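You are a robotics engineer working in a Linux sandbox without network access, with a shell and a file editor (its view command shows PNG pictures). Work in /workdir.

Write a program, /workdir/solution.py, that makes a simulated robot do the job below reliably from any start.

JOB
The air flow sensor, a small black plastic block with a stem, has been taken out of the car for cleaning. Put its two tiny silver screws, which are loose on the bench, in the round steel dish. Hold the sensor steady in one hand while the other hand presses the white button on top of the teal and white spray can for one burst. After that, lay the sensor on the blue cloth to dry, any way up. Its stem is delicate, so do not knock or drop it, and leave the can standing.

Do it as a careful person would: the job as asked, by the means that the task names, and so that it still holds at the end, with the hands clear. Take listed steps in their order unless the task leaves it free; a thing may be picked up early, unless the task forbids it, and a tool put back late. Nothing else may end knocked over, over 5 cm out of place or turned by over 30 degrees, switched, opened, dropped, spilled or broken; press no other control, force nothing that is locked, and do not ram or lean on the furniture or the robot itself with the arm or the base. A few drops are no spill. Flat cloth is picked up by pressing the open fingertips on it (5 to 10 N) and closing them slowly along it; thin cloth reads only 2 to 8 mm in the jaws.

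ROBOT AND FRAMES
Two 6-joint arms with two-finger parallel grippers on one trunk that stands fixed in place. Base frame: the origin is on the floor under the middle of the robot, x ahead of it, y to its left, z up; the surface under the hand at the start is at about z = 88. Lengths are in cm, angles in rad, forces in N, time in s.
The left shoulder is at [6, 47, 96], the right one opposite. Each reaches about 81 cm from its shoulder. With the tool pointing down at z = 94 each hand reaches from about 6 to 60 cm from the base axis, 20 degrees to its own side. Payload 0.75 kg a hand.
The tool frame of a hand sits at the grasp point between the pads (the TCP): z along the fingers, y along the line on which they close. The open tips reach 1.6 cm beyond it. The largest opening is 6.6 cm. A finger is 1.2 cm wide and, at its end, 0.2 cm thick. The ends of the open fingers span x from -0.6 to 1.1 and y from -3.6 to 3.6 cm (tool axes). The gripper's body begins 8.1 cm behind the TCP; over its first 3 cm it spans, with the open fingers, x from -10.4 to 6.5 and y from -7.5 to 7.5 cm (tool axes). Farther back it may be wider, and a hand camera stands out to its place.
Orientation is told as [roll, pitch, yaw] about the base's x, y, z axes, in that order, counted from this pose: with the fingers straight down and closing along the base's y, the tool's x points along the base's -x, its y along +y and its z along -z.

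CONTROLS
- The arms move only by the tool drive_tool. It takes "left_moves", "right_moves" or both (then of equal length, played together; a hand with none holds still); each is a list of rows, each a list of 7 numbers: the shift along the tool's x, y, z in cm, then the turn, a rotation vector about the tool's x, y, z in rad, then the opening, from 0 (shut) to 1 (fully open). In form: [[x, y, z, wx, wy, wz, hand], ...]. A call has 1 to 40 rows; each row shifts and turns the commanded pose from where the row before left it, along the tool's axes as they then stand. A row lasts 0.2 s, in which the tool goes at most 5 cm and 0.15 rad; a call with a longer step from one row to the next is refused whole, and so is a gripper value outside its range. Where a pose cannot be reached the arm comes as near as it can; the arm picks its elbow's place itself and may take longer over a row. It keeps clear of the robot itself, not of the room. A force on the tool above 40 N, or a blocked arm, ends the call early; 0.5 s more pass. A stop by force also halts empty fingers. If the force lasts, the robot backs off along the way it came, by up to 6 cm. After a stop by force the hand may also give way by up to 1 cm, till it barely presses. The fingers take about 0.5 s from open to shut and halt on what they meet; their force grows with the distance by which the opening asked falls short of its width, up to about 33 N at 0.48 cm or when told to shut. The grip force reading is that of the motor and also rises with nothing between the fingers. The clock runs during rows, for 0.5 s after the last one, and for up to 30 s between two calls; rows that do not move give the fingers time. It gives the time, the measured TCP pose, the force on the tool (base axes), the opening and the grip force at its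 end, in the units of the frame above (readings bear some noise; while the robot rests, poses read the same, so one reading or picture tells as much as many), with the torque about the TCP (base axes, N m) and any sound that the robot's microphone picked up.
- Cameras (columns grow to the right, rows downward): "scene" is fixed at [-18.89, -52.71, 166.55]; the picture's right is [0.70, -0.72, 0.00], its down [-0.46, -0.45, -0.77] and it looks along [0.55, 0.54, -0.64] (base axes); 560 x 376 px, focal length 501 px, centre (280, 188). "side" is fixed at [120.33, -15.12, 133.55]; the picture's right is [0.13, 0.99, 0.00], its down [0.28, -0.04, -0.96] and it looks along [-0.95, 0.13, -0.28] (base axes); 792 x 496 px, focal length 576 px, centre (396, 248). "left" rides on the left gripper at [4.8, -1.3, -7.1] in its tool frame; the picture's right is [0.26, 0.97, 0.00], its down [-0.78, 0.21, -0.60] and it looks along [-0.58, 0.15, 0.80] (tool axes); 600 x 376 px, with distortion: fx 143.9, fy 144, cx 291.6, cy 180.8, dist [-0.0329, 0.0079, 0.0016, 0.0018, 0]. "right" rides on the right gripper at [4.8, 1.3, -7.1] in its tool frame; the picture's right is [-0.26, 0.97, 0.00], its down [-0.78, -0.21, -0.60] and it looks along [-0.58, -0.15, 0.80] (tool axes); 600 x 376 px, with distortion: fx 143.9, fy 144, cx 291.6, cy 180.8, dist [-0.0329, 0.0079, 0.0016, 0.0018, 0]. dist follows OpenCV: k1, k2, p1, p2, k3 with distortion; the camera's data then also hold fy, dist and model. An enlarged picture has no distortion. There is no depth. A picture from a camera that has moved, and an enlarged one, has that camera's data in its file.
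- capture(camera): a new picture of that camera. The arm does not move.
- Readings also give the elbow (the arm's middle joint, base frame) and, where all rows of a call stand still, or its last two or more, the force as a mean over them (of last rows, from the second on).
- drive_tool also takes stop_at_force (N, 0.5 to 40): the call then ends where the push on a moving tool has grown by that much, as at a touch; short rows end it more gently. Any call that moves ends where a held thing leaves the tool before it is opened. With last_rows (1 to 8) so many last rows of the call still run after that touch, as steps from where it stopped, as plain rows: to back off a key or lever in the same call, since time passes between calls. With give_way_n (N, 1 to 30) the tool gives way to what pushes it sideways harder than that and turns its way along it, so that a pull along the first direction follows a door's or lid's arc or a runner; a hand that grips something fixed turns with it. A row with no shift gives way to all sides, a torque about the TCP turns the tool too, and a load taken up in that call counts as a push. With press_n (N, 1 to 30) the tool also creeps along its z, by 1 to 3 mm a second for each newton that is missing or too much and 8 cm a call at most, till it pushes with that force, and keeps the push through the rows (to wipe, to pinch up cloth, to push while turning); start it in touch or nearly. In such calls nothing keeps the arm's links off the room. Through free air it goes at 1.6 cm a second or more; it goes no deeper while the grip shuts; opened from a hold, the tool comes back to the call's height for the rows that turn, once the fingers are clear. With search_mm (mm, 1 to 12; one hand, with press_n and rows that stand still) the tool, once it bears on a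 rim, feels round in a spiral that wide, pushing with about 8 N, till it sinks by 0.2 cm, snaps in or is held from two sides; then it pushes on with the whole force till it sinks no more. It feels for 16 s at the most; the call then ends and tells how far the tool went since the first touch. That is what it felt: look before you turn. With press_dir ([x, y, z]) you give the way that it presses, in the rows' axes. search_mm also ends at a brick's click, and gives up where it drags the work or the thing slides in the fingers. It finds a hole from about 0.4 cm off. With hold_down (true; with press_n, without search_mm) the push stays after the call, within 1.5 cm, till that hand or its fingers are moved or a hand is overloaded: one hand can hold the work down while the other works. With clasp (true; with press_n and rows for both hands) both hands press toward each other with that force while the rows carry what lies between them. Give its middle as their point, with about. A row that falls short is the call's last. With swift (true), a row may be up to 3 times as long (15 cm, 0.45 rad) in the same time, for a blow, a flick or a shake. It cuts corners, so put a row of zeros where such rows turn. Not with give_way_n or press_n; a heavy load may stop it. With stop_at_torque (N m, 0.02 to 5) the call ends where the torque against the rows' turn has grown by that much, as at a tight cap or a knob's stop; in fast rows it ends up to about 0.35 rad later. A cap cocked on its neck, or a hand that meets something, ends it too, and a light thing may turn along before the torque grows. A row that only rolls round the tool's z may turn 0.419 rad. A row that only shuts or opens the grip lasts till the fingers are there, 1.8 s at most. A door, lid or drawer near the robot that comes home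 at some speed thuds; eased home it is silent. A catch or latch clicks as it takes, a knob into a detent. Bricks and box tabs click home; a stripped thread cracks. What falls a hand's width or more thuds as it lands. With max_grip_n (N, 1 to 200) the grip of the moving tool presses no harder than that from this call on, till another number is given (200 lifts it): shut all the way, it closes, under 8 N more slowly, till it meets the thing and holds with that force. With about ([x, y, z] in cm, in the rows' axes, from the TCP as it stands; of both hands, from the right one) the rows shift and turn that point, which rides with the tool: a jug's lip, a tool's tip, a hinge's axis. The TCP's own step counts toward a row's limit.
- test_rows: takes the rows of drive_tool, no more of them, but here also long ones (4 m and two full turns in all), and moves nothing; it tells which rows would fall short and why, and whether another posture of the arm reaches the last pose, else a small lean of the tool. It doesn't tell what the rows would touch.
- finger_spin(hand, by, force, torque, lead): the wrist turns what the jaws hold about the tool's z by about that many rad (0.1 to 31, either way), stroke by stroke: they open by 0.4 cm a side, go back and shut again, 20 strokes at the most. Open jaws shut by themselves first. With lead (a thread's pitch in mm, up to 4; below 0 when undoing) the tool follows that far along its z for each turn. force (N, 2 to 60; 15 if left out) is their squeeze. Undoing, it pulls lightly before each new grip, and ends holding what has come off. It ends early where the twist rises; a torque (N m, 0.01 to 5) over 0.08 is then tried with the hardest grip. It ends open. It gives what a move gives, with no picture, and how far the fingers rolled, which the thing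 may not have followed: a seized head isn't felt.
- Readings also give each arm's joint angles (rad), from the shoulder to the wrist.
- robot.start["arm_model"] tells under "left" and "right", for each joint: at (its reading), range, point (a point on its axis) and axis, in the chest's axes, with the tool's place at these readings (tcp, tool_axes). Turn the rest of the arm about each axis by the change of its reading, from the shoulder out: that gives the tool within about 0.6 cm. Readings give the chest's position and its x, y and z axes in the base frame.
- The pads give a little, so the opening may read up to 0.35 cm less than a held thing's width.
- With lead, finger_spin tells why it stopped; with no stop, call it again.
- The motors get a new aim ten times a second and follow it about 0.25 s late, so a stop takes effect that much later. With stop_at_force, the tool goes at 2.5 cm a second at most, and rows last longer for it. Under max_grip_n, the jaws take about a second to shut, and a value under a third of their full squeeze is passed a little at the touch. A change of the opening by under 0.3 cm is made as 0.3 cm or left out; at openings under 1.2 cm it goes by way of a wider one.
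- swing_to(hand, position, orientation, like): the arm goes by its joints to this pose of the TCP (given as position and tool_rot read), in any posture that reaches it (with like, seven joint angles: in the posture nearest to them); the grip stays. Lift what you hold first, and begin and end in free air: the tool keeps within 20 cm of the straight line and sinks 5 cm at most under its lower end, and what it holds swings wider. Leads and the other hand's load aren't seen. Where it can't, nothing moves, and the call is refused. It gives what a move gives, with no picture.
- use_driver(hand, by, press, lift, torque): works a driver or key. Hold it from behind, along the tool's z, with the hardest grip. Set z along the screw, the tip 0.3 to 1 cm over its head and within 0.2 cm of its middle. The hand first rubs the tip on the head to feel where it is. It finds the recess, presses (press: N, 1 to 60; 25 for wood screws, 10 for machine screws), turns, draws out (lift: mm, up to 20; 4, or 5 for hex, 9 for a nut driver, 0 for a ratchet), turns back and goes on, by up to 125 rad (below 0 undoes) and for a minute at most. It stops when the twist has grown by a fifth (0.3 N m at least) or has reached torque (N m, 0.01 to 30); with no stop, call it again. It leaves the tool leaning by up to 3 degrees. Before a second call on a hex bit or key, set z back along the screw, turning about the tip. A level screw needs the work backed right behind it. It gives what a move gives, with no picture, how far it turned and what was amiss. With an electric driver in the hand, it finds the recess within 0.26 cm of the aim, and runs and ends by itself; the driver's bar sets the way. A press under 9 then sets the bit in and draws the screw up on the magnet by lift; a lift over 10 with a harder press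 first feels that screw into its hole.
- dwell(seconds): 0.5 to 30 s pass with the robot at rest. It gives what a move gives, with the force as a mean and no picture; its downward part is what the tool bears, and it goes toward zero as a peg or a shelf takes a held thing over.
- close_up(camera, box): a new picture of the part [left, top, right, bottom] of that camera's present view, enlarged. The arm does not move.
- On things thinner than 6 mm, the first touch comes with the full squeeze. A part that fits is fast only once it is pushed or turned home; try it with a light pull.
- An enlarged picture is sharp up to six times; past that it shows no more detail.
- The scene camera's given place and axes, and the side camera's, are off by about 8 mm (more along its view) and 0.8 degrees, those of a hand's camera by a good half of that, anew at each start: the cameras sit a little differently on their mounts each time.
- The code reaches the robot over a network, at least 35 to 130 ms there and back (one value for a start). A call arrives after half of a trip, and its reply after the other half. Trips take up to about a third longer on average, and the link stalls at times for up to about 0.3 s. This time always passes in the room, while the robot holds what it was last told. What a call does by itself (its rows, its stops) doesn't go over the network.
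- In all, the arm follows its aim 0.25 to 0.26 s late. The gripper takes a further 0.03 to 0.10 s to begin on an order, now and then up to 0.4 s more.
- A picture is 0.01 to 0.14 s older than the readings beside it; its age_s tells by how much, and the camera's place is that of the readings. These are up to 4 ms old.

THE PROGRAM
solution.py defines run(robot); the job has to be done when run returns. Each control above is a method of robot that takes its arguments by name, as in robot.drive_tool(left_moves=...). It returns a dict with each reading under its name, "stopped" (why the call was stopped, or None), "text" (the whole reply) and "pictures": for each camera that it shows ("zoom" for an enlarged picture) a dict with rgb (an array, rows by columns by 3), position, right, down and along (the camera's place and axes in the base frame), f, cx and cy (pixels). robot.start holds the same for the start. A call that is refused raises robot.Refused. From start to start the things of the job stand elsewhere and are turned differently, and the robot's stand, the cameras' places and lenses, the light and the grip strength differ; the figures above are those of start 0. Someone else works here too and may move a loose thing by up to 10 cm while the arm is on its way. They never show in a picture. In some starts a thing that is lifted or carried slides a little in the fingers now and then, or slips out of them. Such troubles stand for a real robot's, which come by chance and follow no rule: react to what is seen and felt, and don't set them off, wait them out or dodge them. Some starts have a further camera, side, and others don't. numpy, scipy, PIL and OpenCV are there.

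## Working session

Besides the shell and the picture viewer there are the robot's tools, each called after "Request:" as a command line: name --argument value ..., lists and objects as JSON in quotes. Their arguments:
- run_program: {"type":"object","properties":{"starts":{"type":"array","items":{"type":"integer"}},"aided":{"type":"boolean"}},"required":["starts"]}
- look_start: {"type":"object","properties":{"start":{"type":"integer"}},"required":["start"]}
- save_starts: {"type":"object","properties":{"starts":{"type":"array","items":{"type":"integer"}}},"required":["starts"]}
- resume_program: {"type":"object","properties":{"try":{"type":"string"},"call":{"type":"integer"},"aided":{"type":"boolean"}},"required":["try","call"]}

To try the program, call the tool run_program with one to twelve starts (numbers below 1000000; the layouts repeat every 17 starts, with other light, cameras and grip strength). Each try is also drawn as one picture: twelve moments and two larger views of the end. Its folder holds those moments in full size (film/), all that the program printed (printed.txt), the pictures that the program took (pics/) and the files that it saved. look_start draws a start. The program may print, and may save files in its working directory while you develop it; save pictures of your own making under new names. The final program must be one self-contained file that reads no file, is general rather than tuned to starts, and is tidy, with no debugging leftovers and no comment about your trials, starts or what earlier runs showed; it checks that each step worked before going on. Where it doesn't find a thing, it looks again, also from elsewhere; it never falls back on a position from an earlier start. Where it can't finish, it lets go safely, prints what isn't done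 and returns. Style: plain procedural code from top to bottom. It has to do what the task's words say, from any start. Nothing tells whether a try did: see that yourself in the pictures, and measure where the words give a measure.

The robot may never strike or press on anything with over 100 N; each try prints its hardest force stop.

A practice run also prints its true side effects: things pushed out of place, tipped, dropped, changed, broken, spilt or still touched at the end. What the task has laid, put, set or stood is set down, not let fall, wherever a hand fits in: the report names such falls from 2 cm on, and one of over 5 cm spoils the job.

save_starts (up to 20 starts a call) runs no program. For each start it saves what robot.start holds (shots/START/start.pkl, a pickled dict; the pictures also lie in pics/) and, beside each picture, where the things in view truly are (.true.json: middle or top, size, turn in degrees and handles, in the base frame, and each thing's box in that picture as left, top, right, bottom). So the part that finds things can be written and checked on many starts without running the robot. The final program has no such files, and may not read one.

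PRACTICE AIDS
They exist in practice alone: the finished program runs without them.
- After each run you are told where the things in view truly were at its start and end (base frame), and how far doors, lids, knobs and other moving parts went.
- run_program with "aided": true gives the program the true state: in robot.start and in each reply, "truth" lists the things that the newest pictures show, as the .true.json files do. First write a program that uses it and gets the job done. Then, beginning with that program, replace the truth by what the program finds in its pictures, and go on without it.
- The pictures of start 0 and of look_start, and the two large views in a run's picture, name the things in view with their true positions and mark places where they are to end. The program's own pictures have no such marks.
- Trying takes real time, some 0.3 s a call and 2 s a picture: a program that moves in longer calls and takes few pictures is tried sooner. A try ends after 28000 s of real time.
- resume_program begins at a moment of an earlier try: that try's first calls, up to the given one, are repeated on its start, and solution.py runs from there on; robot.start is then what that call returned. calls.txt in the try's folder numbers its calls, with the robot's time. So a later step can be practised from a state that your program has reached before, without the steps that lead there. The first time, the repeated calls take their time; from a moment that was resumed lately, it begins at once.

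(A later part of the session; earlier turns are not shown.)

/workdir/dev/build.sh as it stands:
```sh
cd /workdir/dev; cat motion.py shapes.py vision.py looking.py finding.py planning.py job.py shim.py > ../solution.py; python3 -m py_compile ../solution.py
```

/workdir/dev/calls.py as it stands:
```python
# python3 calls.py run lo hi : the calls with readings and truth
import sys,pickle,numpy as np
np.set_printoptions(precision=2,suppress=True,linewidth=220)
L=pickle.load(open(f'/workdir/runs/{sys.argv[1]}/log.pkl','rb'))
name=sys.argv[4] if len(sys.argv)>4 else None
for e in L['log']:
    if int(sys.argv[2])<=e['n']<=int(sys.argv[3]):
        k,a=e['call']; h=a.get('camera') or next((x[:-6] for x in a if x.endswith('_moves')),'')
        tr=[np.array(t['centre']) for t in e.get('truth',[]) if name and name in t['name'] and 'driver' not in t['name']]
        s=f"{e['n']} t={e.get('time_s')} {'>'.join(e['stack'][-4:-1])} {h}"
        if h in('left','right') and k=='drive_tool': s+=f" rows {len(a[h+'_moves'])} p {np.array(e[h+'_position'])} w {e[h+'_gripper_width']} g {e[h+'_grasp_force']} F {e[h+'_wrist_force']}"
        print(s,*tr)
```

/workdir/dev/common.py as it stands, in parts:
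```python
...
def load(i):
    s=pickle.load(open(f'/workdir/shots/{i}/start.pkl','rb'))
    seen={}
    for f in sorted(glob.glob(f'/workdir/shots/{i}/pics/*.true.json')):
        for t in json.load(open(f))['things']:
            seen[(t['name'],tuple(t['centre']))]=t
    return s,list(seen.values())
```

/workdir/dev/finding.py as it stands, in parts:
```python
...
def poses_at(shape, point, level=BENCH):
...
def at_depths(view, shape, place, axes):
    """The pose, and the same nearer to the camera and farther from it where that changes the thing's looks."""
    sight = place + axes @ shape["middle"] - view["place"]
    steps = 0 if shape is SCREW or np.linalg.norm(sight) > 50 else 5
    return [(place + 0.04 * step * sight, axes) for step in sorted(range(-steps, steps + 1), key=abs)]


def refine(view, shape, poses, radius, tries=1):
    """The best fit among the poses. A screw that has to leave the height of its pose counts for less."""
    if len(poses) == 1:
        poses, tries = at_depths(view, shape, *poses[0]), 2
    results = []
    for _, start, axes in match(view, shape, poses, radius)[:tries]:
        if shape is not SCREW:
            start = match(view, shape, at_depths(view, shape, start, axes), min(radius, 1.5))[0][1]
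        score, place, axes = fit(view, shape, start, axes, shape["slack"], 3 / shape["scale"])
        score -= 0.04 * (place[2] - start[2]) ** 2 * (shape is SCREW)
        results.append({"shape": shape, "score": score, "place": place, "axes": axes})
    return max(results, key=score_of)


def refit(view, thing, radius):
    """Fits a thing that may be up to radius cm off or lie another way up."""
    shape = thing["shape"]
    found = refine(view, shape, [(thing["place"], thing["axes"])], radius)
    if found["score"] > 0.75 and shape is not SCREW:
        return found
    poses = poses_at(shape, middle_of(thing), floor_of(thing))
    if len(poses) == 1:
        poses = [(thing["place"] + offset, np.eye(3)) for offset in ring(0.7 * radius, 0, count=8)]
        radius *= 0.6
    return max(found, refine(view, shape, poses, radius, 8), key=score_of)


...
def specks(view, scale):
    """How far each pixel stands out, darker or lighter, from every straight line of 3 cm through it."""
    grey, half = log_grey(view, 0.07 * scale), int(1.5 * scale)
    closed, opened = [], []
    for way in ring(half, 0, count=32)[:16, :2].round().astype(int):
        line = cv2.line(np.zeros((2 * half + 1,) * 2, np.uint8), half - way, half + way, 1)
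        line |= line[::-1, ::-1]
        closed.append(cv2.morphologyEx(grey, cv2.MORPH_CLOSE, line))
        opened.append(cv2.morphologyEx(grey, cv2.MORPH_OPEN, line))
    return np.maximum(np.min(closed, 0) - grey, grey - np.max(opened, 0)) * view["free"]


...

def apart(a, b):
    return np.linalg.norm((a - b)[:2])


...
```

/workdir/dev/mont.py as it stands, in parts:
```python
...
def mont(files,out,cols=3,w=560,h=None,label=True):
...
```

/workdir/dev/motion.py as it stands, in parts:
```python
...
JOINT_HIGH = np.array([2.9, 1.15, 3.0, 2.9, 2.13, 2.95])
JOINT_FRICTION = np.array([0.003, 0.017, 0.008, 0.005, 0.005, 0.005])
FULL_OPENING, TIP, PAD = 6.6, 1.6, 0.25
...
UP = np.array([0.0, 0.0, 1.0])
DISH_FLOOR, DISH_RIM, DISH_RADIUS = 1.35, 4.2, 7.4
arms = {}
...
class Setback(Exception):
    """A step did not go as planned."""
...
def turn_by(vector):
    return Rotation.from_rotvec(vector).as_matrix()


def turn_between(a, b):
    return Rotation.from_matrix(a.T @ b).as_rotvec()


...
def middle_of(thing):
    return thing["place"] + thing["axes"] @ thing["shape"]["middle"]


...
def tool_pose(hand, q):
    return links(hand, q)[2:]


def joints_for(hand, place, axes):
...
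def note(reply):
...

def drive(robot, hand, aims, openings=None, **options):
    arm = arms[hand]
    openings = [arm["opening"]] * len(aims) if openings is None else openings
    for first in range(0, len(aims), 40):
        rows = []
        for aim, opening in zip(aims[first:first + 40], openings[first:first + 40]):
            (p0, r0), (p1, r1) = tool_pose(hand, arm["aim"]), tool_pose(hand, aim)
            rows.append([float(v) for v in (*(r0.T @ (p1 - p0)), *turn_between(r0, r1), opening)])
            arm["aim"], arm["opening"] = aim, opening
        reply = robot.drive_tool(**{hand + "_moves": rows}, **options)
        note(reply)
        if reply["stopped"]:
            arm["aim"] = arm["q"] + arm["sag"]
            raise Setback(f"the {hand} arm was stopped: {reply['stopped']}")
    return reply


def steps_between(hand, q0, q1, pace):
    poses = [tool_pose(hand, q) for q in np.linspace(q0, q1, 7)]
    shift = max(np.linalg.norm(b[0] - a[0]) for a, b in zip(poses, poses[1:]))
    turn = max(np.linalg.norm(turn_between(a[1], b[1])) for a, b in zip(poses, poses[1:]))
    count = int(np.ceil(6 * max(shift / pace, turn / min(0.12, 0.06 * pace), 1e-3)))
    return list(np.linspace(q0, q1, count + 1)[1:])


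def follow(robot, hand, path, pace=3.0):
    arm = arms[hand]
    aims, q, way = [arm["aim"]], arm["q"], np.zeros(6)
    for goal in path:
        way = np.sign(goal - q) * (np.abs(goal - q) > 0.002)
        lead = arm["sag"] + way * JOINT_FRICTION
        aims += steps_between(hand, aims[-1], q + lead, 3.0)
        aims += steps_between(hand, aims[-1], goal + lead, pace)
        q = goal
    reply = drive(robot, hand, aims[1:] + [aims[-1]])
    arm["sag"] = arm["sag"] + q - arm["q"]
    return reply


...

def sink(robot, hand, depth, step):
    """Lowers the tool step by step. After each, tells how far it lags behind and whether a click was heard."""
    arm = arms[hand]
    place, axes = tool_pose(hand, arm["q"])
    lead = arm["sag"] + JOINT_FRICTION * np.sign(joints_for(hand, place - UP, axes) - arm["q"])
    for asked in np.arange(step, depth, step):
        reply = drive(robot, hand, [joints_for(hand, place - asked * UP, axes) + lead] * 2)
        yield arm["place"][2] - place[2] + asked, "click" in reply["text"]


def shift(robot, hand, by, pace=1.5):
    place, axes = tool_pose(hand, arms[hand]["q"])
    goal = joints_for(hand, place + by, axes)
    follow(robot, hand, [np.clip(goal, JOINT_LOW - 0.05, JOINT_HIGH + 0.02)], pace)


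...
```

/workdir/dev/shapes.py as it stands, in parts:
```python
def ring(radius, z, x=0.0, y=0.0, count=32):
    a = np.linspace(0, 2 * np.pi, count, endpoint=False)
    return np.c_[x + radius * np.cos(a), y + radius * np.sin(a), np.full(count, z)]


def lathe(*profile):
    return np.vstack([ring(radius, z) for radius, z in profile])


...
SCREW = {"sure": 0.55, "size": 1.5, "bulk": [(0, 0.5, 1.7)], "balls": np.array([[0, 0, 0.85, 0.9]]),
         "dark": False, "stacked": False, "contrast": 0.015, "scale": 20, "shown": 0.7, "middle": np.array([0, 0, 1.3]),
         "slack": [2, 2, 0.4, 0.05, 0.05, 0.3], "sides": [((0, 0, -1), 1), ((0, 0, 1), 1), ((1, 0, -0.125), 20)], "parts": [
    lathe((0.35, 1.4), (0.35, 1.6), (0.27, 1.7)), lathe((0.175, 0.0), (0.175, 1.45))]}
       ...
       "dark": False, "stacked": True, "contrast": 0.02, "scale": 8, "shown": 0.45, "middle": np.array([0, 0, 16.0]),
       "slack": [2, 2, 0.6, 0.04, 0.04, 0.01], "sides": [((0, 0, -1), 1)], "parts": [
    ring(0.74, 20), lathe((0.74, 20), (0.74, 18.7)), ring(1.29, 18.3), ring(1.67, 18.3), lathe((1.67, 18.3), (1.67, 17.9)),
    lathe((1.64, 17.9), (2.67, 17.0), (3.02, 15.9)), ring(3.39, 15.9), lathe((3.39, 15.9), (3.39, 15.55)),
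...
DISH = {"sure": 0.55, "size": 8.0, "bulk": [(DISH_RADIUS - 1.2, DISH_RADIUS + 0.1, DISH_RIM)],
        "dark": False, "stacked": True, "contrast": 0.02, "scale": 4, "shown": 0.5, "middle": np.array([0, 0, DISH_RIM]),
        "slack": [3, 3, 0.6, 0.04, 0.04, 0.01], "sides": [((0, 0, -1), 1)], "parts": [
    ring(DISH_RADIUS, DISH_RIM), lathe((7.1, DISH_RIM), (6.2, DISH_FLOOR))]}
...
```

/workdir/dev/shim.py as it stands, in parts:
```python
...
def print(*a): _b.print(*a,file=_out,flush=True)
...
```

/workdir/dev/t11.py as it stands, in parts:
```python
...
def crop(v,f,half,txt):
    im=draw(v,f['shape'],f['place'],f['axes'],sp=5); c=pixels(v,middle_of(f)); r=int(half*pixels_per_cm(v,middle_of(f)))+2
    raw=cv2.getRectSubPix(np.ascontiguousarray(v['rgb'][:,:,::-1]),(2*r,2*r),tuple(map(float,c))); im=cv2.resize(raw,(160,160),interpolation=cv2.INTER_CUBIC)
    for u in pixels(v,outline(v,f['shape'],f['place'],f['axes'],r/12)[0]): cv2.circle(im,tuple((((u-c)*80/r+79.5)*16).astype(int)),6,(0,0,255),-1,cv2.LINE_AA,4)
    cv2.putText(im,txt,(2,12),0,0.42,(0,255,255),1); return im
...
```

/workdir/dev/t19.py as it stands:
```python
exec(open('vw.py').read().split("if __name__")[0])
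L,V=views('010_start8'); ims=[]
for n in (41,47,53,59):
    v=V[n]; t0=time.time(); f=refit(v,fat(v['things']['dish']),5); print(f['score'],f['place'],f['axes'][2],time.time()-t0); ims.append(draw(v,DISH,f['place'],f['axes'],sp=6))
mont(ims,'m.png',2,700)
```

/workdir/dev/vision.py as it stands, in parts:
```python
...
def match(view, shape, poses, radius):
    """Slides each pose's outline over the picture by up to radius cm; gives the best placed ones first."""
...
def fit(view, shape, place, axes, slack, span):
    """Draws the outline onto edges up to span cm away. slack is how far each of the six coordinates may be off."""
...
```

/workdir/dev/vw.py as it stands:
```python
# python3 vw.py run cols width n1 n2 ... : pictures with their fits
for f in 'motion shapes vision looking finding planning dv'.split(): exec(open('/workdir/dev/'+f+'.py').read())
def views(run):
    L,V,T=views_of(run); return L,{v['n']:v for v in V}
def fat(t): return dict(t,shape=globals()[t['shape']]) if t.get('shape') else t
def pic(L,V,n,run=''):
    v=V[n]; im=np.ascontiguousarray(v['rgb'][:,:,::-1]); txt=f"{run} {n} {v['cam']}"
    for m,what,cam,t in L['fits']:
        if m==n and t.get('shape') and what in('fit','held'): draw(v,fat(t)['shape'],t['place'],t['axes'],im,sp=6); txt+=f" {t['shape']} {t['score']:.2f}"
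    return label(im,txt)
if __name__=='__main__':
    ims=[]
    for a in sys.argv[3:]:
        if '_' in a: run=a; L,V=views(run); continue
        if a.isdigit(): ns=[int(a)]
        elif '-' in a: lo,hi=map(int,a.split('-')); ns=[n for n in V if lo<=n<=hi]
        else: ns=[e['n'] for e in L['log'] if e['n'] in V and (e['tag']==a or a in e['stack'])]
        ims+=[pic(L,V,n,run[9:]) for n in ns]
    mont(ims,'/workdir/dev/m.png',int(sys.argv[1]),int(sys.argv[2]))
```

View /workdir/dev/m.png

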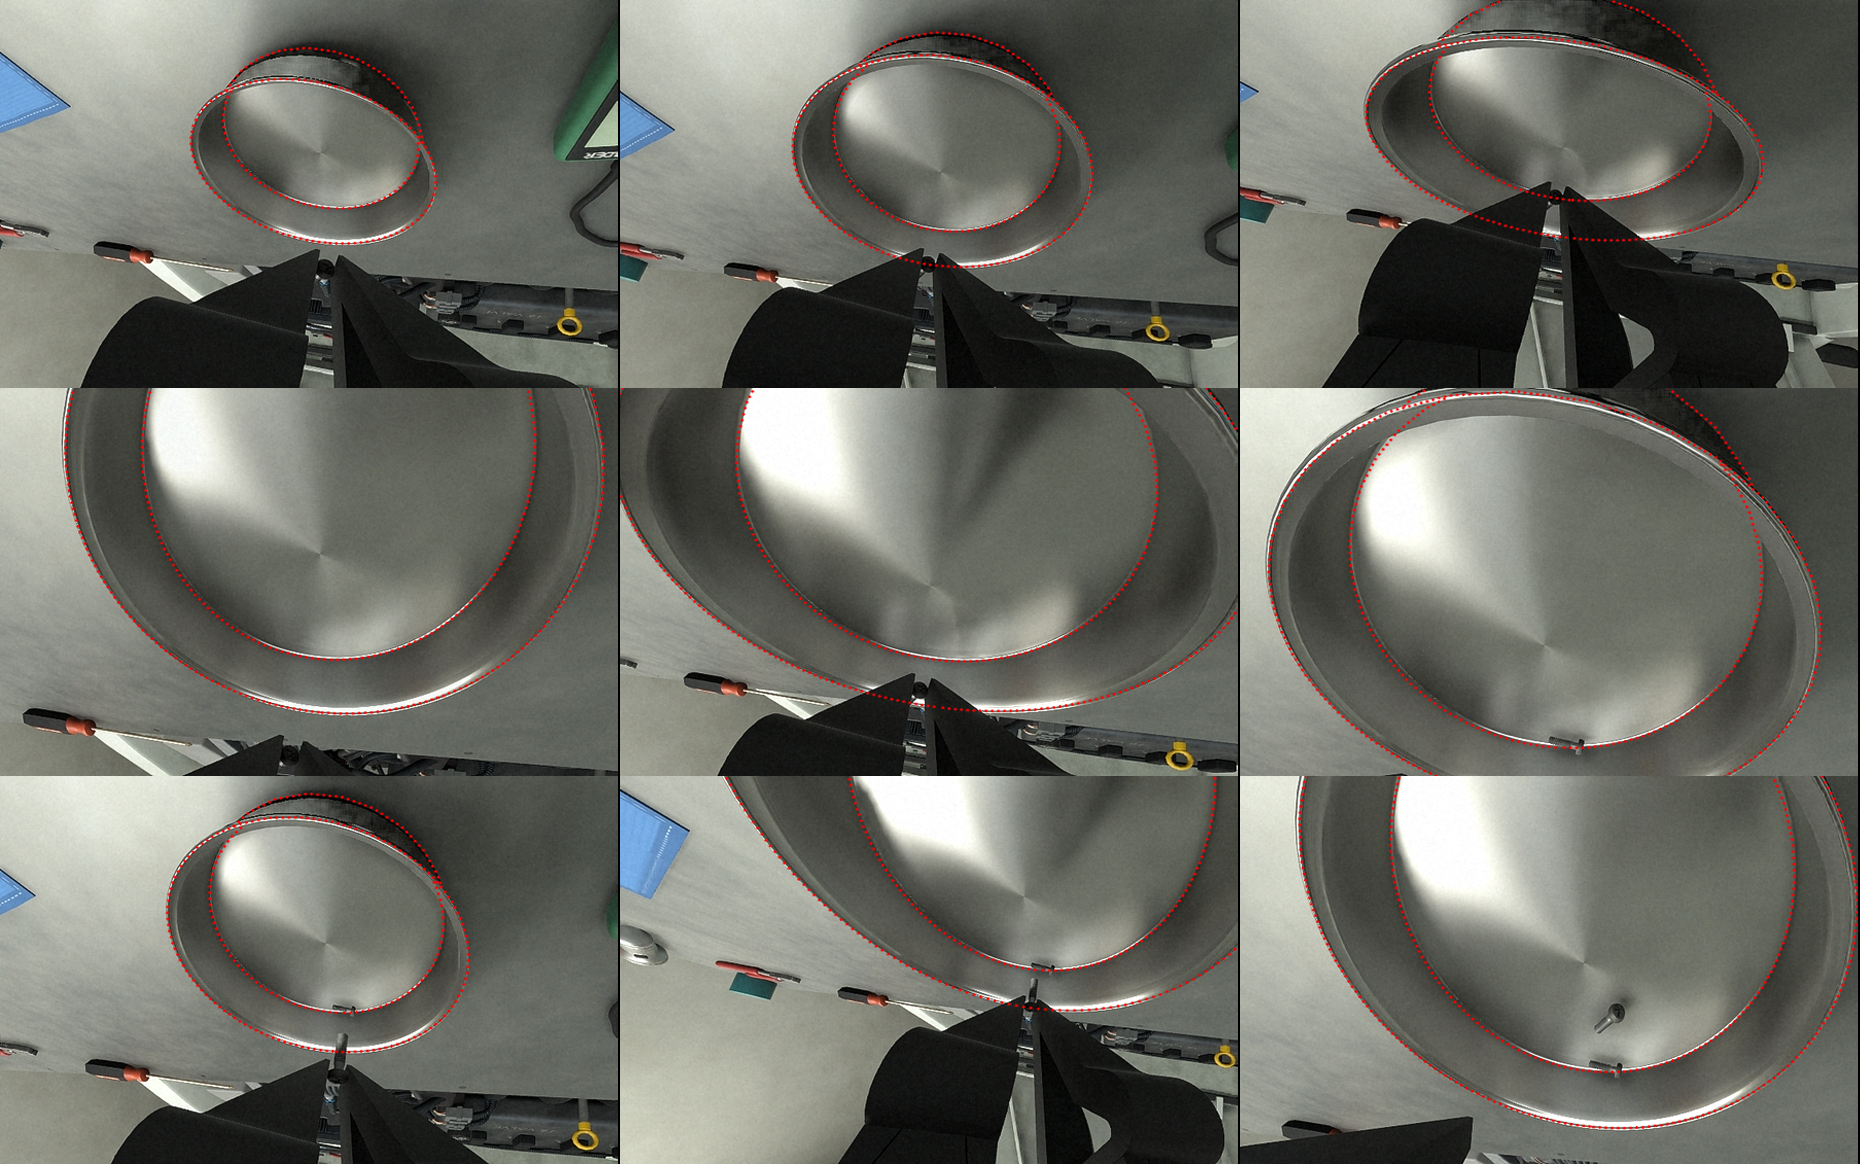

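```bash
cd /workdir/dev && python3 - <<'E'
import json
for t in json.load(open('/workdir/shots/8/pics/000_scene.true.json'))['things']:
    if any(k in t['name'] for k in ('dish','screw','button')): print(t)
E
python3 calls.py 011_start8 66 72 screw;  python3 calls.py 011_start8 84 92 screw; python3 calls.py 011_start8 283 289 screw
```

```text
{'name': 'cross-head screw', 'centre': [50.0, -4.0, 88.9], 'size': [0.7, 0.6, 1.7], 'yaw': -78.0, 'tilt': 0, 'foot_top_z': [88.0, 89.7]}
{'name': 'steel parts dish', 'centre': [66.7, 12.9, 90.1], 'size': [15.0, 14.6, 4.2], 'yaw': -140.0, 'tilt': 0, 'foot_top_z': [88.0, 92.2], 'box': [269, 284, 322, 340]}
{'name': 'cross-head screw', 'centre': [37.2, 13.6, 88.9], 'size': [0.7, 0.6, 1.7], 'yaw': -173.0, 'tilt': 0, 'foot_top_z': [88.0, 89.7]}
{'name': 'spray button', 'centre': [37.0, -13.0, 107.3], 'handles': [[37.0, -13.0, 108.0]], 'moves': 'slides', 'axis': [0.0, 0.0, -1.0], 'now': -0.0, 'shut_open': [0.0, 0.3], 'box': [216, 179, 222, 185]}
{'name': 'cross-head screwdriver', 'centre': [60.8, -56.8, 89.3], 'size': [17.8, 3.1, 2.7], 'yaw': -82.0, 'tilt': 0, 'foot_top_z': [88.0, 90.7], 'box': [39, 250, 99, 260]}
66 t=65.1 close_in>reach>follow left rows 5 p [37.26 16.19 93.3 ] w 3.0 g 0.2 F [3.3, -0.7, 7.3] [50.  -4.  88.9] [37.4 14.7 88.3]
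67 t=None track>look_closely>look left [50.  -4.  88.9] [37.4 14.7 88.3]
68 t=67.4 close_in>reach>follow left rows 7 p [37.28 15.3  90.06] w 3.0 g 0.1 F [3.3, -1.0, 6.6] [50.  -4.  88.9] [37.4 14.7 88.3]
69 t=None track>look_closely>look left [50.  -4.  88.9] [37.4 14.7 88.3]
70 t=68.7 pick_screw>touch_down>sink left rows 2 p [37.27 15.3  89.98] w 2.98 g 0.0 F [2.1, 0.6, 11.3] [50.  -4.  88.9] [37.4 14.7 88.3]
71 t=69.7 pick_screw>touch_down>sink left rows 2 p [37.31 15.3  89.97] w 2.95 g 0.1 F [1.8, 0.6, 15.7] [50.  -4.  88.9] [37.4 14.7 88.3]
72 t=77.5 pick_screw>take>set_fingers left rows 9 p [37.7  15.36 89.95] w 0.65 g 9.9 F [4.8, -0.8, 11.8] [50.  -4.  88.9] [37.8 14.6 88.3]
84 t=96.1 release_screw>travel>follow left rows 6 p [65.55 13.65 98.87] w 0.65 g 9.9 F [-24.1, 11.9, -3.6] [50.  -4.  88.9] [66.9 12.8 97.5]
85 t=None track>look_closely>look left [50.  -4.  88.9] [66.9 12.8 97.5]
86 t=98.3 release_screw>reach>follow left rows 6 p [66.79 13.26 94.68] w 0.65 g 10.5 F [-27.3, 13.4, -3.4] [50.  -4.  88.9] [68.2 12.5 93.3]
87 t=None track>look_closely>look left [50.  -4.  88.9] [68.2 12.5 93.3]
88 t=100.9 release_screw>reach>follow left rows 7 p [67.87 12.6  91.74] w 0.65 g 9.9 F [-26.1, 14.9, -0.5] [50.  -4.  88.9] [69.2 11.8 90.4]
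89 t=102.9 stow_screw>release_screw>set_fingers left rows 6 p [67.92 12.46 91.85] w 1.85 g 0.1 F [-22.1, 11.9, -0.2] [50.  -4.  88.9] [72.2 12.7 89.7]
90 t=105.6 release_screw>shift>follow left rows 10 p [64.75 14.2  97.8 ] w 1.85 g 0.0 F [26.3, -14.1, 0.1] [50.  -4.  88.9] [72.2 12.7 89.7]
91 t=107.2 stow_screw>release_screw>set_fingers left rows 3 p [64.67 14.24 97.8 ] w 6.6 g 0.2 F [26.4, -15.3, 1.9] [50.  -4.  88.9] [72.2 12.7 89.7]
92 t=None stow_screw>release_screw>look left [50.  -4.  88.9] [72.2 12.7 89.7]
283 t=362.3 release_screw>reach>follow left rows 10 p [67.97 13.8  95.49] w 0.6 g 33.1 F [-27.3, 13.4, -2.3] [68.4 13.7 93.3] [72.2 12.7 89.7]
284 t=None track>look_closely>look left [68.4 13.7 93.3] [72.2 12.7 89.7]
285 t=364.7 release_screw>reach>follow left rows 7 p [69.13 12.93 92.79] w 0.6 g 33.1 F [-28.2, 16.5, -2.0] [69.5 12.8 90.6] [72.2 12.7 89.7]
286 t=367.0 stow_screw>release_screw>set_fingers left rows 6 p [69.25 12.76 92.9 ] w 1.77 g 0.0 F [-4.7, 1.7, 2.1] [69.  13.4 89.7] [72.2 12.7 89.7]
287 t=369.6 release_screw>shift>follow left rows 10 p [65.98 14.37 98.42] w 1.77 g 0.0 F [29.0, -15.3, 1.1] [69.  13.4 89.7] [72.2 12.7 89.7]
288 t=371.2 stow_screw>release_screw>set_fingers left rows 3 p [65.89 14.41 98.4 ] w 6.58 g 0.1 F [28.0, -15.0, 1.3] [69.  13.4 89.7] [72.2 12.7 89.7]
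289 t=None stow_screw>release_screw>look left [69.  13.4 89.7] [72.2 12.7 89.7]
```

```bash
cd /workdir/dev && python3 calls.py 011_start8 327 346 button; python3 - <<'E'
import pickle
L=pickle.load(open('/workdir/runs/011_start8/log.pkl','rb'))
for e in L['log']:
    if 329<=e['n']<=345: print(e['n'],[(t['now']) for t in e.get('truth',[]) if 'button' in t['name']],end='; ')
print([e for e in L['log'] if e['n']==341][0]['text'][:900])
E
python3 vw.py 3 620 011_start8 shut burst nozzle_way 347 351 365
```

```text
327 t=436.5 spray>reach>follow left rows 3 p [ 36.51 -12.03 110.59] w 0.0 g 25.8 F [1.2, -1.4, 2.3] [ 37.  -13.  107.3]
328 t=None spray>look_closely>look left [ 37.  -13.  107.3]
329 t=438.7 persist>spray>sink left rows 2 p [ 36.56 -12.06 110.33] w 0.0 g 25.8 F [10.7, -17.2, 6.1] [ 37.  -13.  107.3]
330 t=439.8 persist>spray>sink left rows 2 p [ 36.61 -12.11 110.01] w 0.0 g 26.0 F [10.7, -17.5, 7.0] [ 37.  -13.  107.3]
331 t=440.8 persist>spray>sink left rows 2 p [ 36.6  -12.14 109.99] w 0.0 g 26.4 F [10.9, -21.7, 9.9] [ 37.  -13.  107.3]
332 t=441.8 persist>spray>sink left rows 2 p [ 36.58 -12.12 109.97] w 0.0 g 26.3 F [11.4, -20.6, 11.5] [ 37.  -13.  107.3]
333 t=442.8 persist>spray>sink left rows 2 p [ 36.54 -12.05 109.96] w 0.0 g 26.1 F [9.7, -19.2, 12.5] [ 37.  -13.  107.3]
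334 t=443.9 persist>spray>sink left rows 2 p [ 36.54 -12.06 109.95] w 0.0 g 25.8 F [9.6, -19.6, 13.4] [ 37.  -13.  107.3]
335 t=444.9 persist>spray>sink left rows 2 p [ 36.51 -12.01 109.91] w 0.0 g 26.0 F [8.9, -18.9, 15.3] [ 37.  -13.  107.3]
336 t=445.9 persist>spray>sink left rows 2 p [ 36.43 -11.98 109.88] w 0.0 g 25.9 F [6.2, -15.5, 15.4] [ 37.  -13.  107.3]
337 t=447.0 persist>spray>sink left rows 2 p [ 36.42 -11.94 109.83] w 0.0 g 25.6 F [8.6, -18.0, 17.2] [ 37.  -13.  107.2]
338 t=448.0 persist>spray>sink left rows 2 p [ 36.43 -11.93 109.79] w 0.0 g 25.6 F [8.0, -16.6, 20.0] [ 37.  -13.  107.2]
339 t=449.1 persist>spray>sink left rows 2 p [ 36.41 -11.85 109.74] w 0.0 g 26.1 F [7.2, -14.8, 20.7] [ 37.  -13.  107.2]
340 t=450.1 persist>spray>sink left rows 2 p [ 36.42 -11.85 109.69] w 0.0 g 25.9 F [6.9, -16.2, 22.0] [ 37.  -13.  107.2]
341 t=451.1 persist>spray>sink left rows 2 p [ 36.45 -11.88 109.63] w 0.0 g 25.3 F [7.7, -16.4, 23.5] [ 37.  -13.  107.1]
342 t=452.1 persist>spray>sink left rows 2 p [ 36.48 -11.9  109.59] w 0.0 g 26.0 F [7.8, -17.4, 25.5] [ 37.  -13.  107.1]
343 t=None persist>spray>look scene [ 37.  -13.  107.1]
344 t=454.5 spray>shift>follow left rows 8 p [ 34.46  -8.18 114.42] w 0.0 g 26.3 F [11.5, -20.2, 6.2] [ 37.  -13.  107.3]
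345 t=460.4 park>travel>follow left rows 26 p [ 29.81  46.8  116.48] w 0.0 g 26.4 F [11.4, -1.3, 9.7] [ 37.  -13.  107.3]
346 t=None persist>lay_sensor>find scene [ 37.  -13.  107.3]
329 [-0.0]; 330 [-0.0]; 331 [-0.0]; 332 [-0.0]; 333 [-0.0]; 334 [-0.0]; 335 [0.03]; 336 [0.04]; 337 [0.08]; 338 [0.11]; 339 [0.13]; 340 [0.17]; 341 [0.21]; 342 [0.25]; 343 [0.25]; 344 [-0.0]; 345 [-0.0]; time_s: 451.1
left_position: [36.45, -11.88, 109.63]
left_tool_rot: [-0.007, -1.161, -1.079]
left_wrist_force: [7.7, -16.4, 23.5]
left_ft_torque: [0.23, 0.05, 0.02]
left_gripper_width: 0.0
left_grasp_force: 25.3
left_joint angles: [1.096, 0.438, 0.0, 1.232, -0.031, 0.311, 0.037]
left_elbow: [14.29, 30.89, 120.62]
right_position: [25.22, -18.15, 110.44]
right_tool_rot: [0.525, 0.494, -1.222]
right_wrist_force: [-1.5, -3.2, -0.1]
right_ft_torque: [-0.09, 0.07, -0.02]
right_gripper_width: 3.95
right_grasp_force: 25.7
right_joint angles: [0.953, -0.469, 0.0, 2.033, 0.068, 0.876, 2.285]
right_elbow: [1.2, -53.7, 125.49]
left joints allow a turn about the tool's z of: [3.142, -2.967]
chest position: [-0.01, 0.01, 96.0]
chest axes: [[1.0, 0.0, 0.0002], [0.0, 1.0, -0.0001], [-0.0002, 0.0001, 1.0]]
heard: clickTraceback (most recent call last):
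  File "/workdir/dev/vw.py", line 14, in <module>
    if '_' in a: run=a; L,V=views(run); continue
                            ~~~~~^^^^^
  File "/workdir/dev/vw.py", line 4, in views
    L,V,T=views_of(run); return L,{v['n']:v for v in V}
          ~~~~~~~~^^^^^
  File "<string>", line 14, in views_of
  File "<string>", line 11, in logof
FileNotFoundError: [Errno 2] No such file or directory: '/workdir/runs/nozzle_way/log.pkl'
```

View /workdir/dev/m.png

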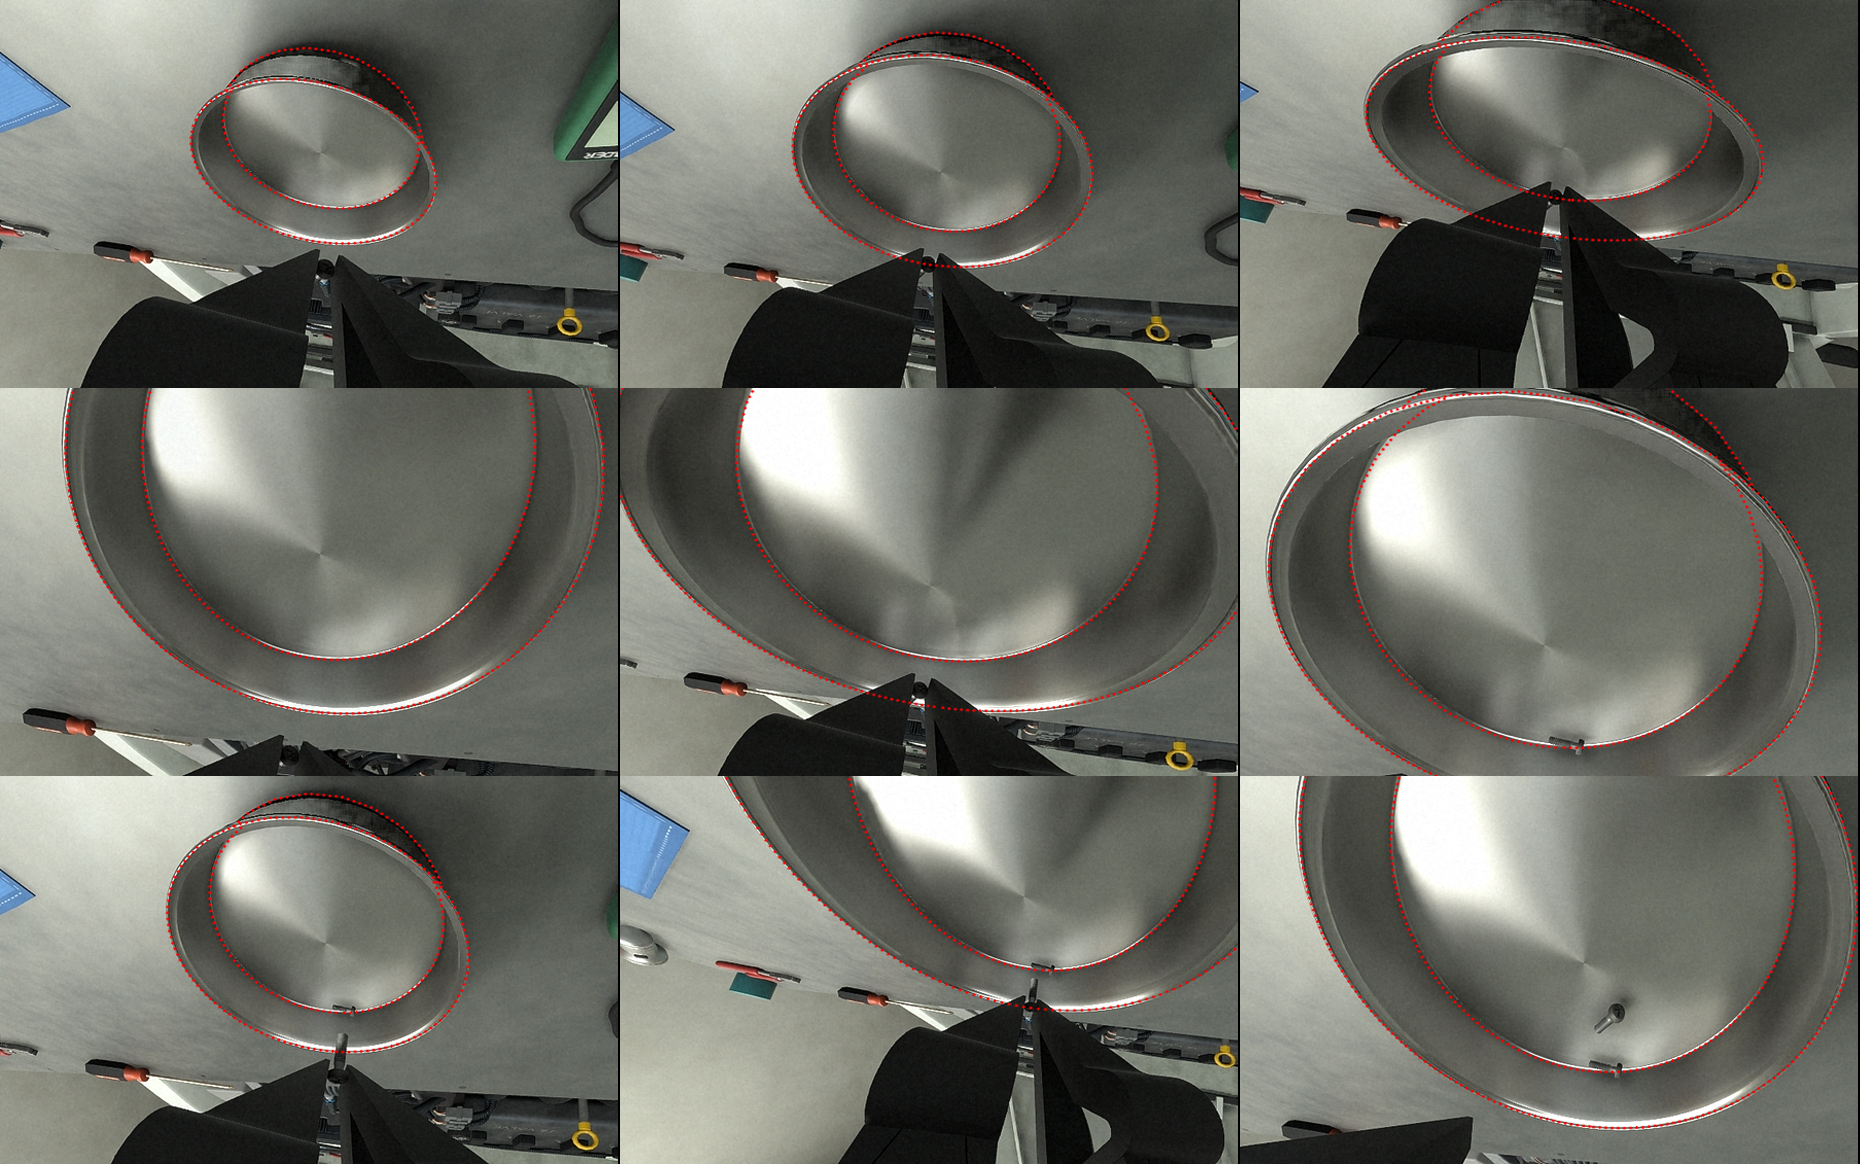

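```bash
cd /workdir/dev && sed -i "s/if '_' in a: run=a/if '_start' in a: run=a/" vw.py && python3 vw.py 3 560 011_start8 shut burst nozzle_way 347 351 365
```

```text
(no output)
```

View /workdir/dev/m.png

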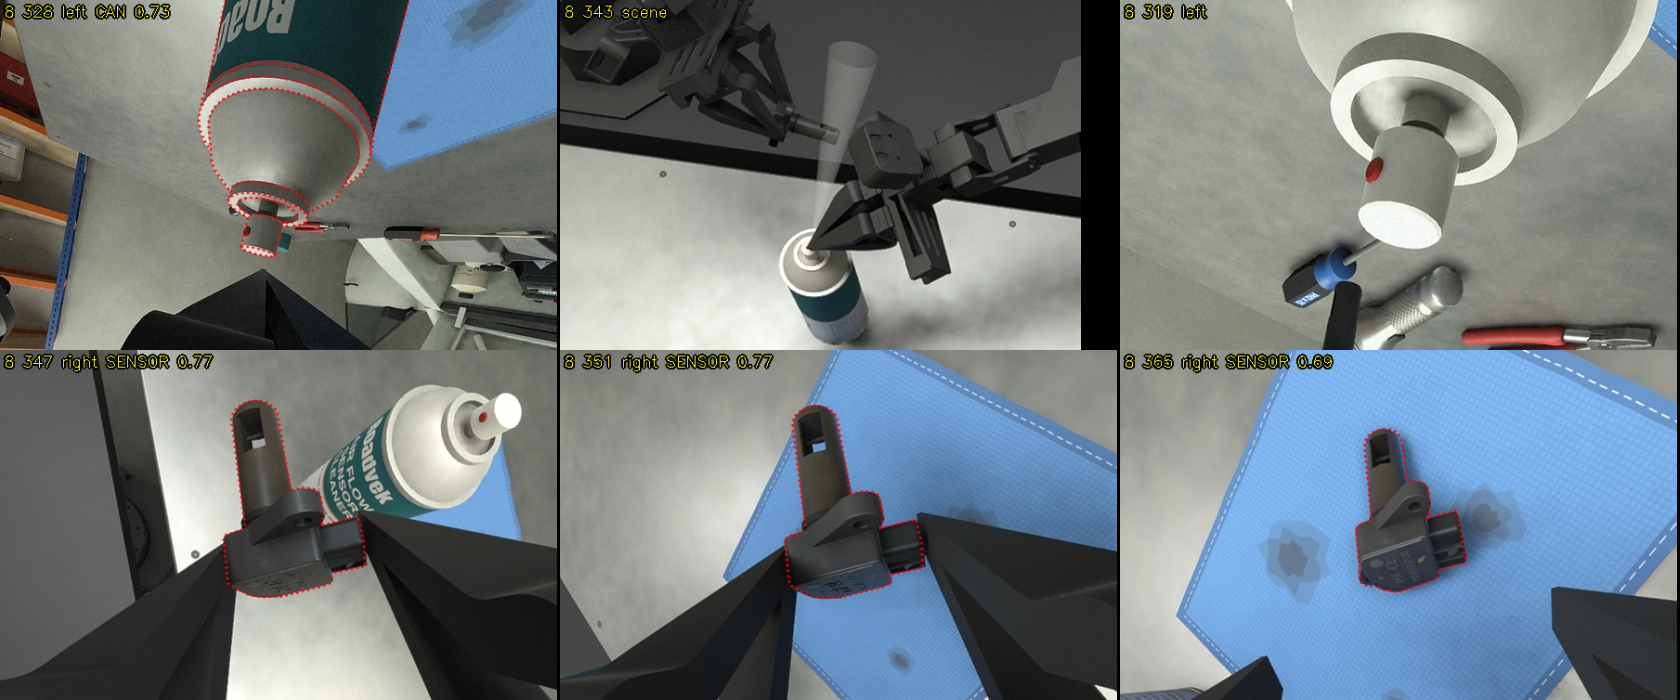

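```bash
cd /workdir/dev && python3 - <<'E'
def sub(f,old,new):
    s=open(f).read(); assert s.count(old)==1,(f,old,s.count(old)); open(f,'w').write(s.replace(old,new))
sub('motion.py','np.array([0.003, 0.017, 0.008, 0.005, 0.005, 0.005])','np.array([0.003, 0.019, 0.009, 0.005, 0.005, 0.005])')
sub('motion.py','1.35, 4.2, 7.4','1.35, 4.2, 7.5')
s=open('motion.py').read()
sub('motion.py',s[s.index('def drive('):s.index('def steps_between')],'''def drive(robot, hand, aims, openings=None, **options):
    """Leads the arm through the joint angles, one row for each."""
    arm = arms[hand]
    openings = [arm["opening"]] * len(aims) if openings is None else openings
    for first in range(0, len(aims), 40):
        poses = [tool_pose(hand, q) for q in [arm["aim"], *aims[first:first + 40]]]
        rows = [[float(v) for v in (*(r0.T @ (p1 - p0)), *turn_between(r0, r1), opening)]
                for (p0, r0), (p1, r1), opening in zip(poses, poses[1:], openings[first:])]
        reply = robot.drive_tool(**{hand + "_moves": rows}, **options)
        note(reply)
        arm["aim"], arm["opening"] = aims[first + len(rows) - 1], rows[-1][6]
        if reply["stopped"]:
            arm["aim"] = arm["q"] + arm["sag"]
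            raise Setback(f"the {hand} arm was stopped: {reply['stopped']}")
    return reply


''')
sub('motion.py','''def follow(robot, hand, path, pace=3.0):
    arm = arms[hand]
    aims, q, way = [arm["aim"]], arm["q"], np.zeros(6)
''','''def follow(robot, hand, path, pace=3.0):
    """Aims ahead of the path by the joints' sag and friction. The lead for friction ends with the move, or the arm creeps on."""
    arm = arms[hand]
    aims, q = [arm["aim"]], arm["q"]
''')
sub('motion.py','''    reply = drive(robot, hand, aims[1:] + [aims[-1]])
    arm["sag"] = arm["sag"] + q - arm["q"]
    return reply
''','''    drive(robot, hand, aims[1:] + [aims[-1], q + arm["sag"]])
    arm["sag"] = arm["sag"] + q - arm["q"]
''')
s=open('motion.py').read()
sub('motion.py',s[s.index('def sink('):s.index('def shift(')],'''def sink(robot, hand, depth, step):
    """Lowers the tool step by step. After each, tells how far it lags behind and whether a click was heard."""
    arm, lag = arms[hand], 0.0
    place, axes = tool_pose(hand, arm["q"])
    height, friction = arm["place"][2], JOINT_FRICTION * np.sign(joints_for(hand, place - UP, axes) - arm["q"])
    for asked in np.arange(step, depth, step):
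        lead = arm["sag"] + friction * np.clip(1.2 - lag / 4, 0, 1)
        reply = drive(robot, hand, [joints_for(hand, place - asked * UP, axes) + lead] * 2)
        lag = arm["place"][2] - height + asked
        yield lag, "click" in reply["text"]


''')
sub('shapes.py','''"sides": [((0, 0, -1), 1)], "parts": [
    ring(DISH_RADIUS, DISH_RIM), lathe((7.1, DISH_RIM), (6.2, DISH_FLOOR))]}''','''"sides": [((0, 0, -1), 1)], "inner": 2, "parts": [
    ring(DISH_RADIUS, 4.1, count=48), lathe((7.2, 4.1), (6.45, 1.0)), ring(6.33, DISH_FLOOR, count=48)]}''')
s=open('finding.py').read()
sub('finding.py',s[s.index('def refine('):s.index('def refit(')],'''def refine(view, shape, poses, radius, tries=1):
    """The best fit among the poses. One that has to leave the height of its pose counts for less."""
    results = []
    for _, rough, axes in match(view, shape, poses, radius)[:tries]:
        start = match(view, shape, at_depths(view, shape, rough, axes), min(radius, 1.5))[0][1]
        score, place, axes = fit(view, shape, start, axes, shape["slack"], 3 / shape["scale"])
        results.append({"shape": shape, "score": score - 0.03 * (place[2] - rough[2]) ** 2, "place": place, "axes": axes})
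    return max(results, key=score_of)


''')
sub('finding.py','ring(half, 0, count=32)[:16, :2]','ring(half, 0, count=64)[:32, :2]')
sub('finding.py','''def apart(a, b):''','''def screws_near(view, places, radius):
    """The best screw within radius cm of each place and at its height; of two at one spot, only the better."""
    found = [refine(view, SCREW, poses_at(SCREW, place, place[2]), radius, 4) for place in places]
    return distinct(found)


def distinct(screws):
    kept = []
    for screw in sorted(screws, key=score_of, reverse=True):
        if all(apart(middle_of(screw), middle_of(other)) > 0.6 for other in kept):
            kept.append(screw)
    return kept


def apart(a, b):''')
E
cat > t24.py <<'E'
exec(open('vw.py').read().split("if __name__")[0])
L,V=views('011_start8'); ims=[]
for n in (76,78,80,83,85,87,93,275,277,284,290):
    v=V[n]; t0=time.time(); d=refit(v,{'shape':DISH,'place':np.array([68.15,12.35,88.4]),'axes':np.eye(3)},5 if n in(76,83) else 2.5); 
    f=screws_near(v,d['place']+np.vstack([ring(4.0,DISH_FLOOR,count=8),ring(0,DISH_FLOOR,count=1)])@d['axes'].T,2.2)
    print(n,round(d['score'],2),d['place'],[(round(s['score'],2),round(apart(middle_of(s),d['place']),1)) for s in f[:5]],round(time.time()-t0,1))
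E
sed -i 's/(round(s\[.score.\],2),round(apart(middle_of(s),d\[.place.\]),1))/"%.2f@%.1f"%(s["score"],apart(middle_of(s),d["place"]))/' t24.py; python3 t24.py; python3 t19.py; cat t10.py
```

```text
76 0.75 [66.86 12.67 88.66] ['0.56@5.3', '0.50@6.1', '0.42@6.0', '0.41@6.4', '0.39@5.9'] 3.9
78 0.78 [66.76 12.77 88.58] ['0.45@5.8', '0.40@7.9', '0.38@6.5', '0.38@6.4', '0.38@6.7'] 3.8
80 0.43 [67.17 12.53 88.62] ['0.50@5.1', '0.47@7.1', '0.42@4.8', '0.39@7.1', '0.37@5.5'] 3.7
83 0.79 [66.88 12.65 88.67] ['0.50@5.9', '0.45@6.5', '0.41@5.9', '0.40@6.3', '0.39@6.5'] 4.1
85 0.77 [66.73 12.86 88.59] ['0.42@5.8', '0.40@5.8', '0.36@6.1', '0.34@5.6', '0.32@2.1'] 2.9
87 0.67 [66.63 12.9  88.53] ['0.45@5.7', '0.45@5.7', '0.40@4.8', '0.39@5.4', '0.29@6.3'] 3.3
93 0.76 [66.74 12.84 88.61] ['0.75@5.8', '0.48@5.1', '0.44@5.8', '0.43@5.9', '0.36@4.7'] 2.9
275 0.79 [66.81 12.74 88.62] ['0.68@5.6', '0.41@6.7', '0.39@5.9', '0.38@6.6', '0.35@6.0'] 4.0
277 0.56 [67.46 12.87 88.53] ['0.64@4.9', '0.58@7.9', '0.43@5.9', '0.41@5.7', '0.37@2.5'] 4.3
284 0.55 [66.66 12.91 88.53] ['0.70@5.5', '0.60@5.0', '0.45@5.9', '0.40@5.6', '0.38@5.7'] 3.9
290 0.78 [66.74 12.86 88.57] ['0.71@2.1', '0.46@5.3', '0.40@5.7', '0.38@5.8', '0.36@1.2'] 3.0
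0.7248994168577948 [66.86 12.71 88.67] [ 0.03 -0.02  1.  ] 0.3833580017089844
0.7326735091216972 [66.84 12.67 88.7 ] [ 0.02 -0.02  1.  ] 0.38565731048583984
0.7457123356246503 [66.85 12.66 88.69] [ 0.03 -0.02  1.  ] 0.4097881317138672
0.7368966049204906 [66.85 12.68 88.68] [ 0.03 -0.02  1.  ] 0.3841087818145752
for f in 'motion shapes vision looking finding dv'.split(): exec(open(f+'.py').read())
for d,_ in SENSOR['sides']: a,l=resting(SENSOR,d); assert np.allclose(a@d/np.linalg.norm(d),-UP),(d,a@d)
from common import load
def rep(F,t):
    F=sorted(F,key=lambda f:-f['score']); g=[f for f in F if np.linalg.norm((f['place']-t)[:2])<4.5]; b=[f for f in F if np.linalg.norm((f['place']-t)[:2])>=4.5]
    return (f"{g[0]['score']:.2f}/{np.linalg.norm((g[0]['place']-t)[:2]):.1f}" if g else '   --   ')+(f"({b[0]['score']:.2f})" if b else '      ')
for kind,fn in (('sensor cleaner can',cans_in),('steel parts dish',dishes_in),('shop cloth',cloths_in),('air flow sensor',sensors_in)):
    if kind[:5] not in sys.argv[1:] and len(sys.argv)>1: continue
    print(kind); t0=time.time()
    for run in SURVEY:
        L,V,T=views_of(run,['wide']); t=np.array(T[kind][0]['centre'])
        print(run[9:],' '.join(rep(fn(v),t) for v in [cameras['scene'],cameras['side']]+V))
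    print(time.time()-t0)
```

```bash
cd /workdir/dev && cat > t25.py <<'E'
exec(open('vw.py').read().split("if __name__")[0])
exec(open('t11.py').read().split("if __name__")[0].split('\n',1)[1])
L,V=views('011_start8'); ims=[]
d={'shape':DISH,'place':np.array([66.74,12.85,88.58]),'axes':turn_by([0.02,0.02,0])}
for n in (76,93,284,289,290):
    v=V[n]; d=refit(v,d,1) if n!=289 else d
    f=screws_near(v,d['place']+np.vstack([ring(4.6,DISH_FLOOR,count=12),ring(1.7,DISH_FLOOR,count=4)])@d['axes'].T,1.5)
    ims+=[crop(v,s,2,"%d %.2f"%(n,s['score'])) for s in (f+f)[:6]]
mont(ims,'m.png',6,200,200)
E
python3 t25.py
```

```text
(no output)
```

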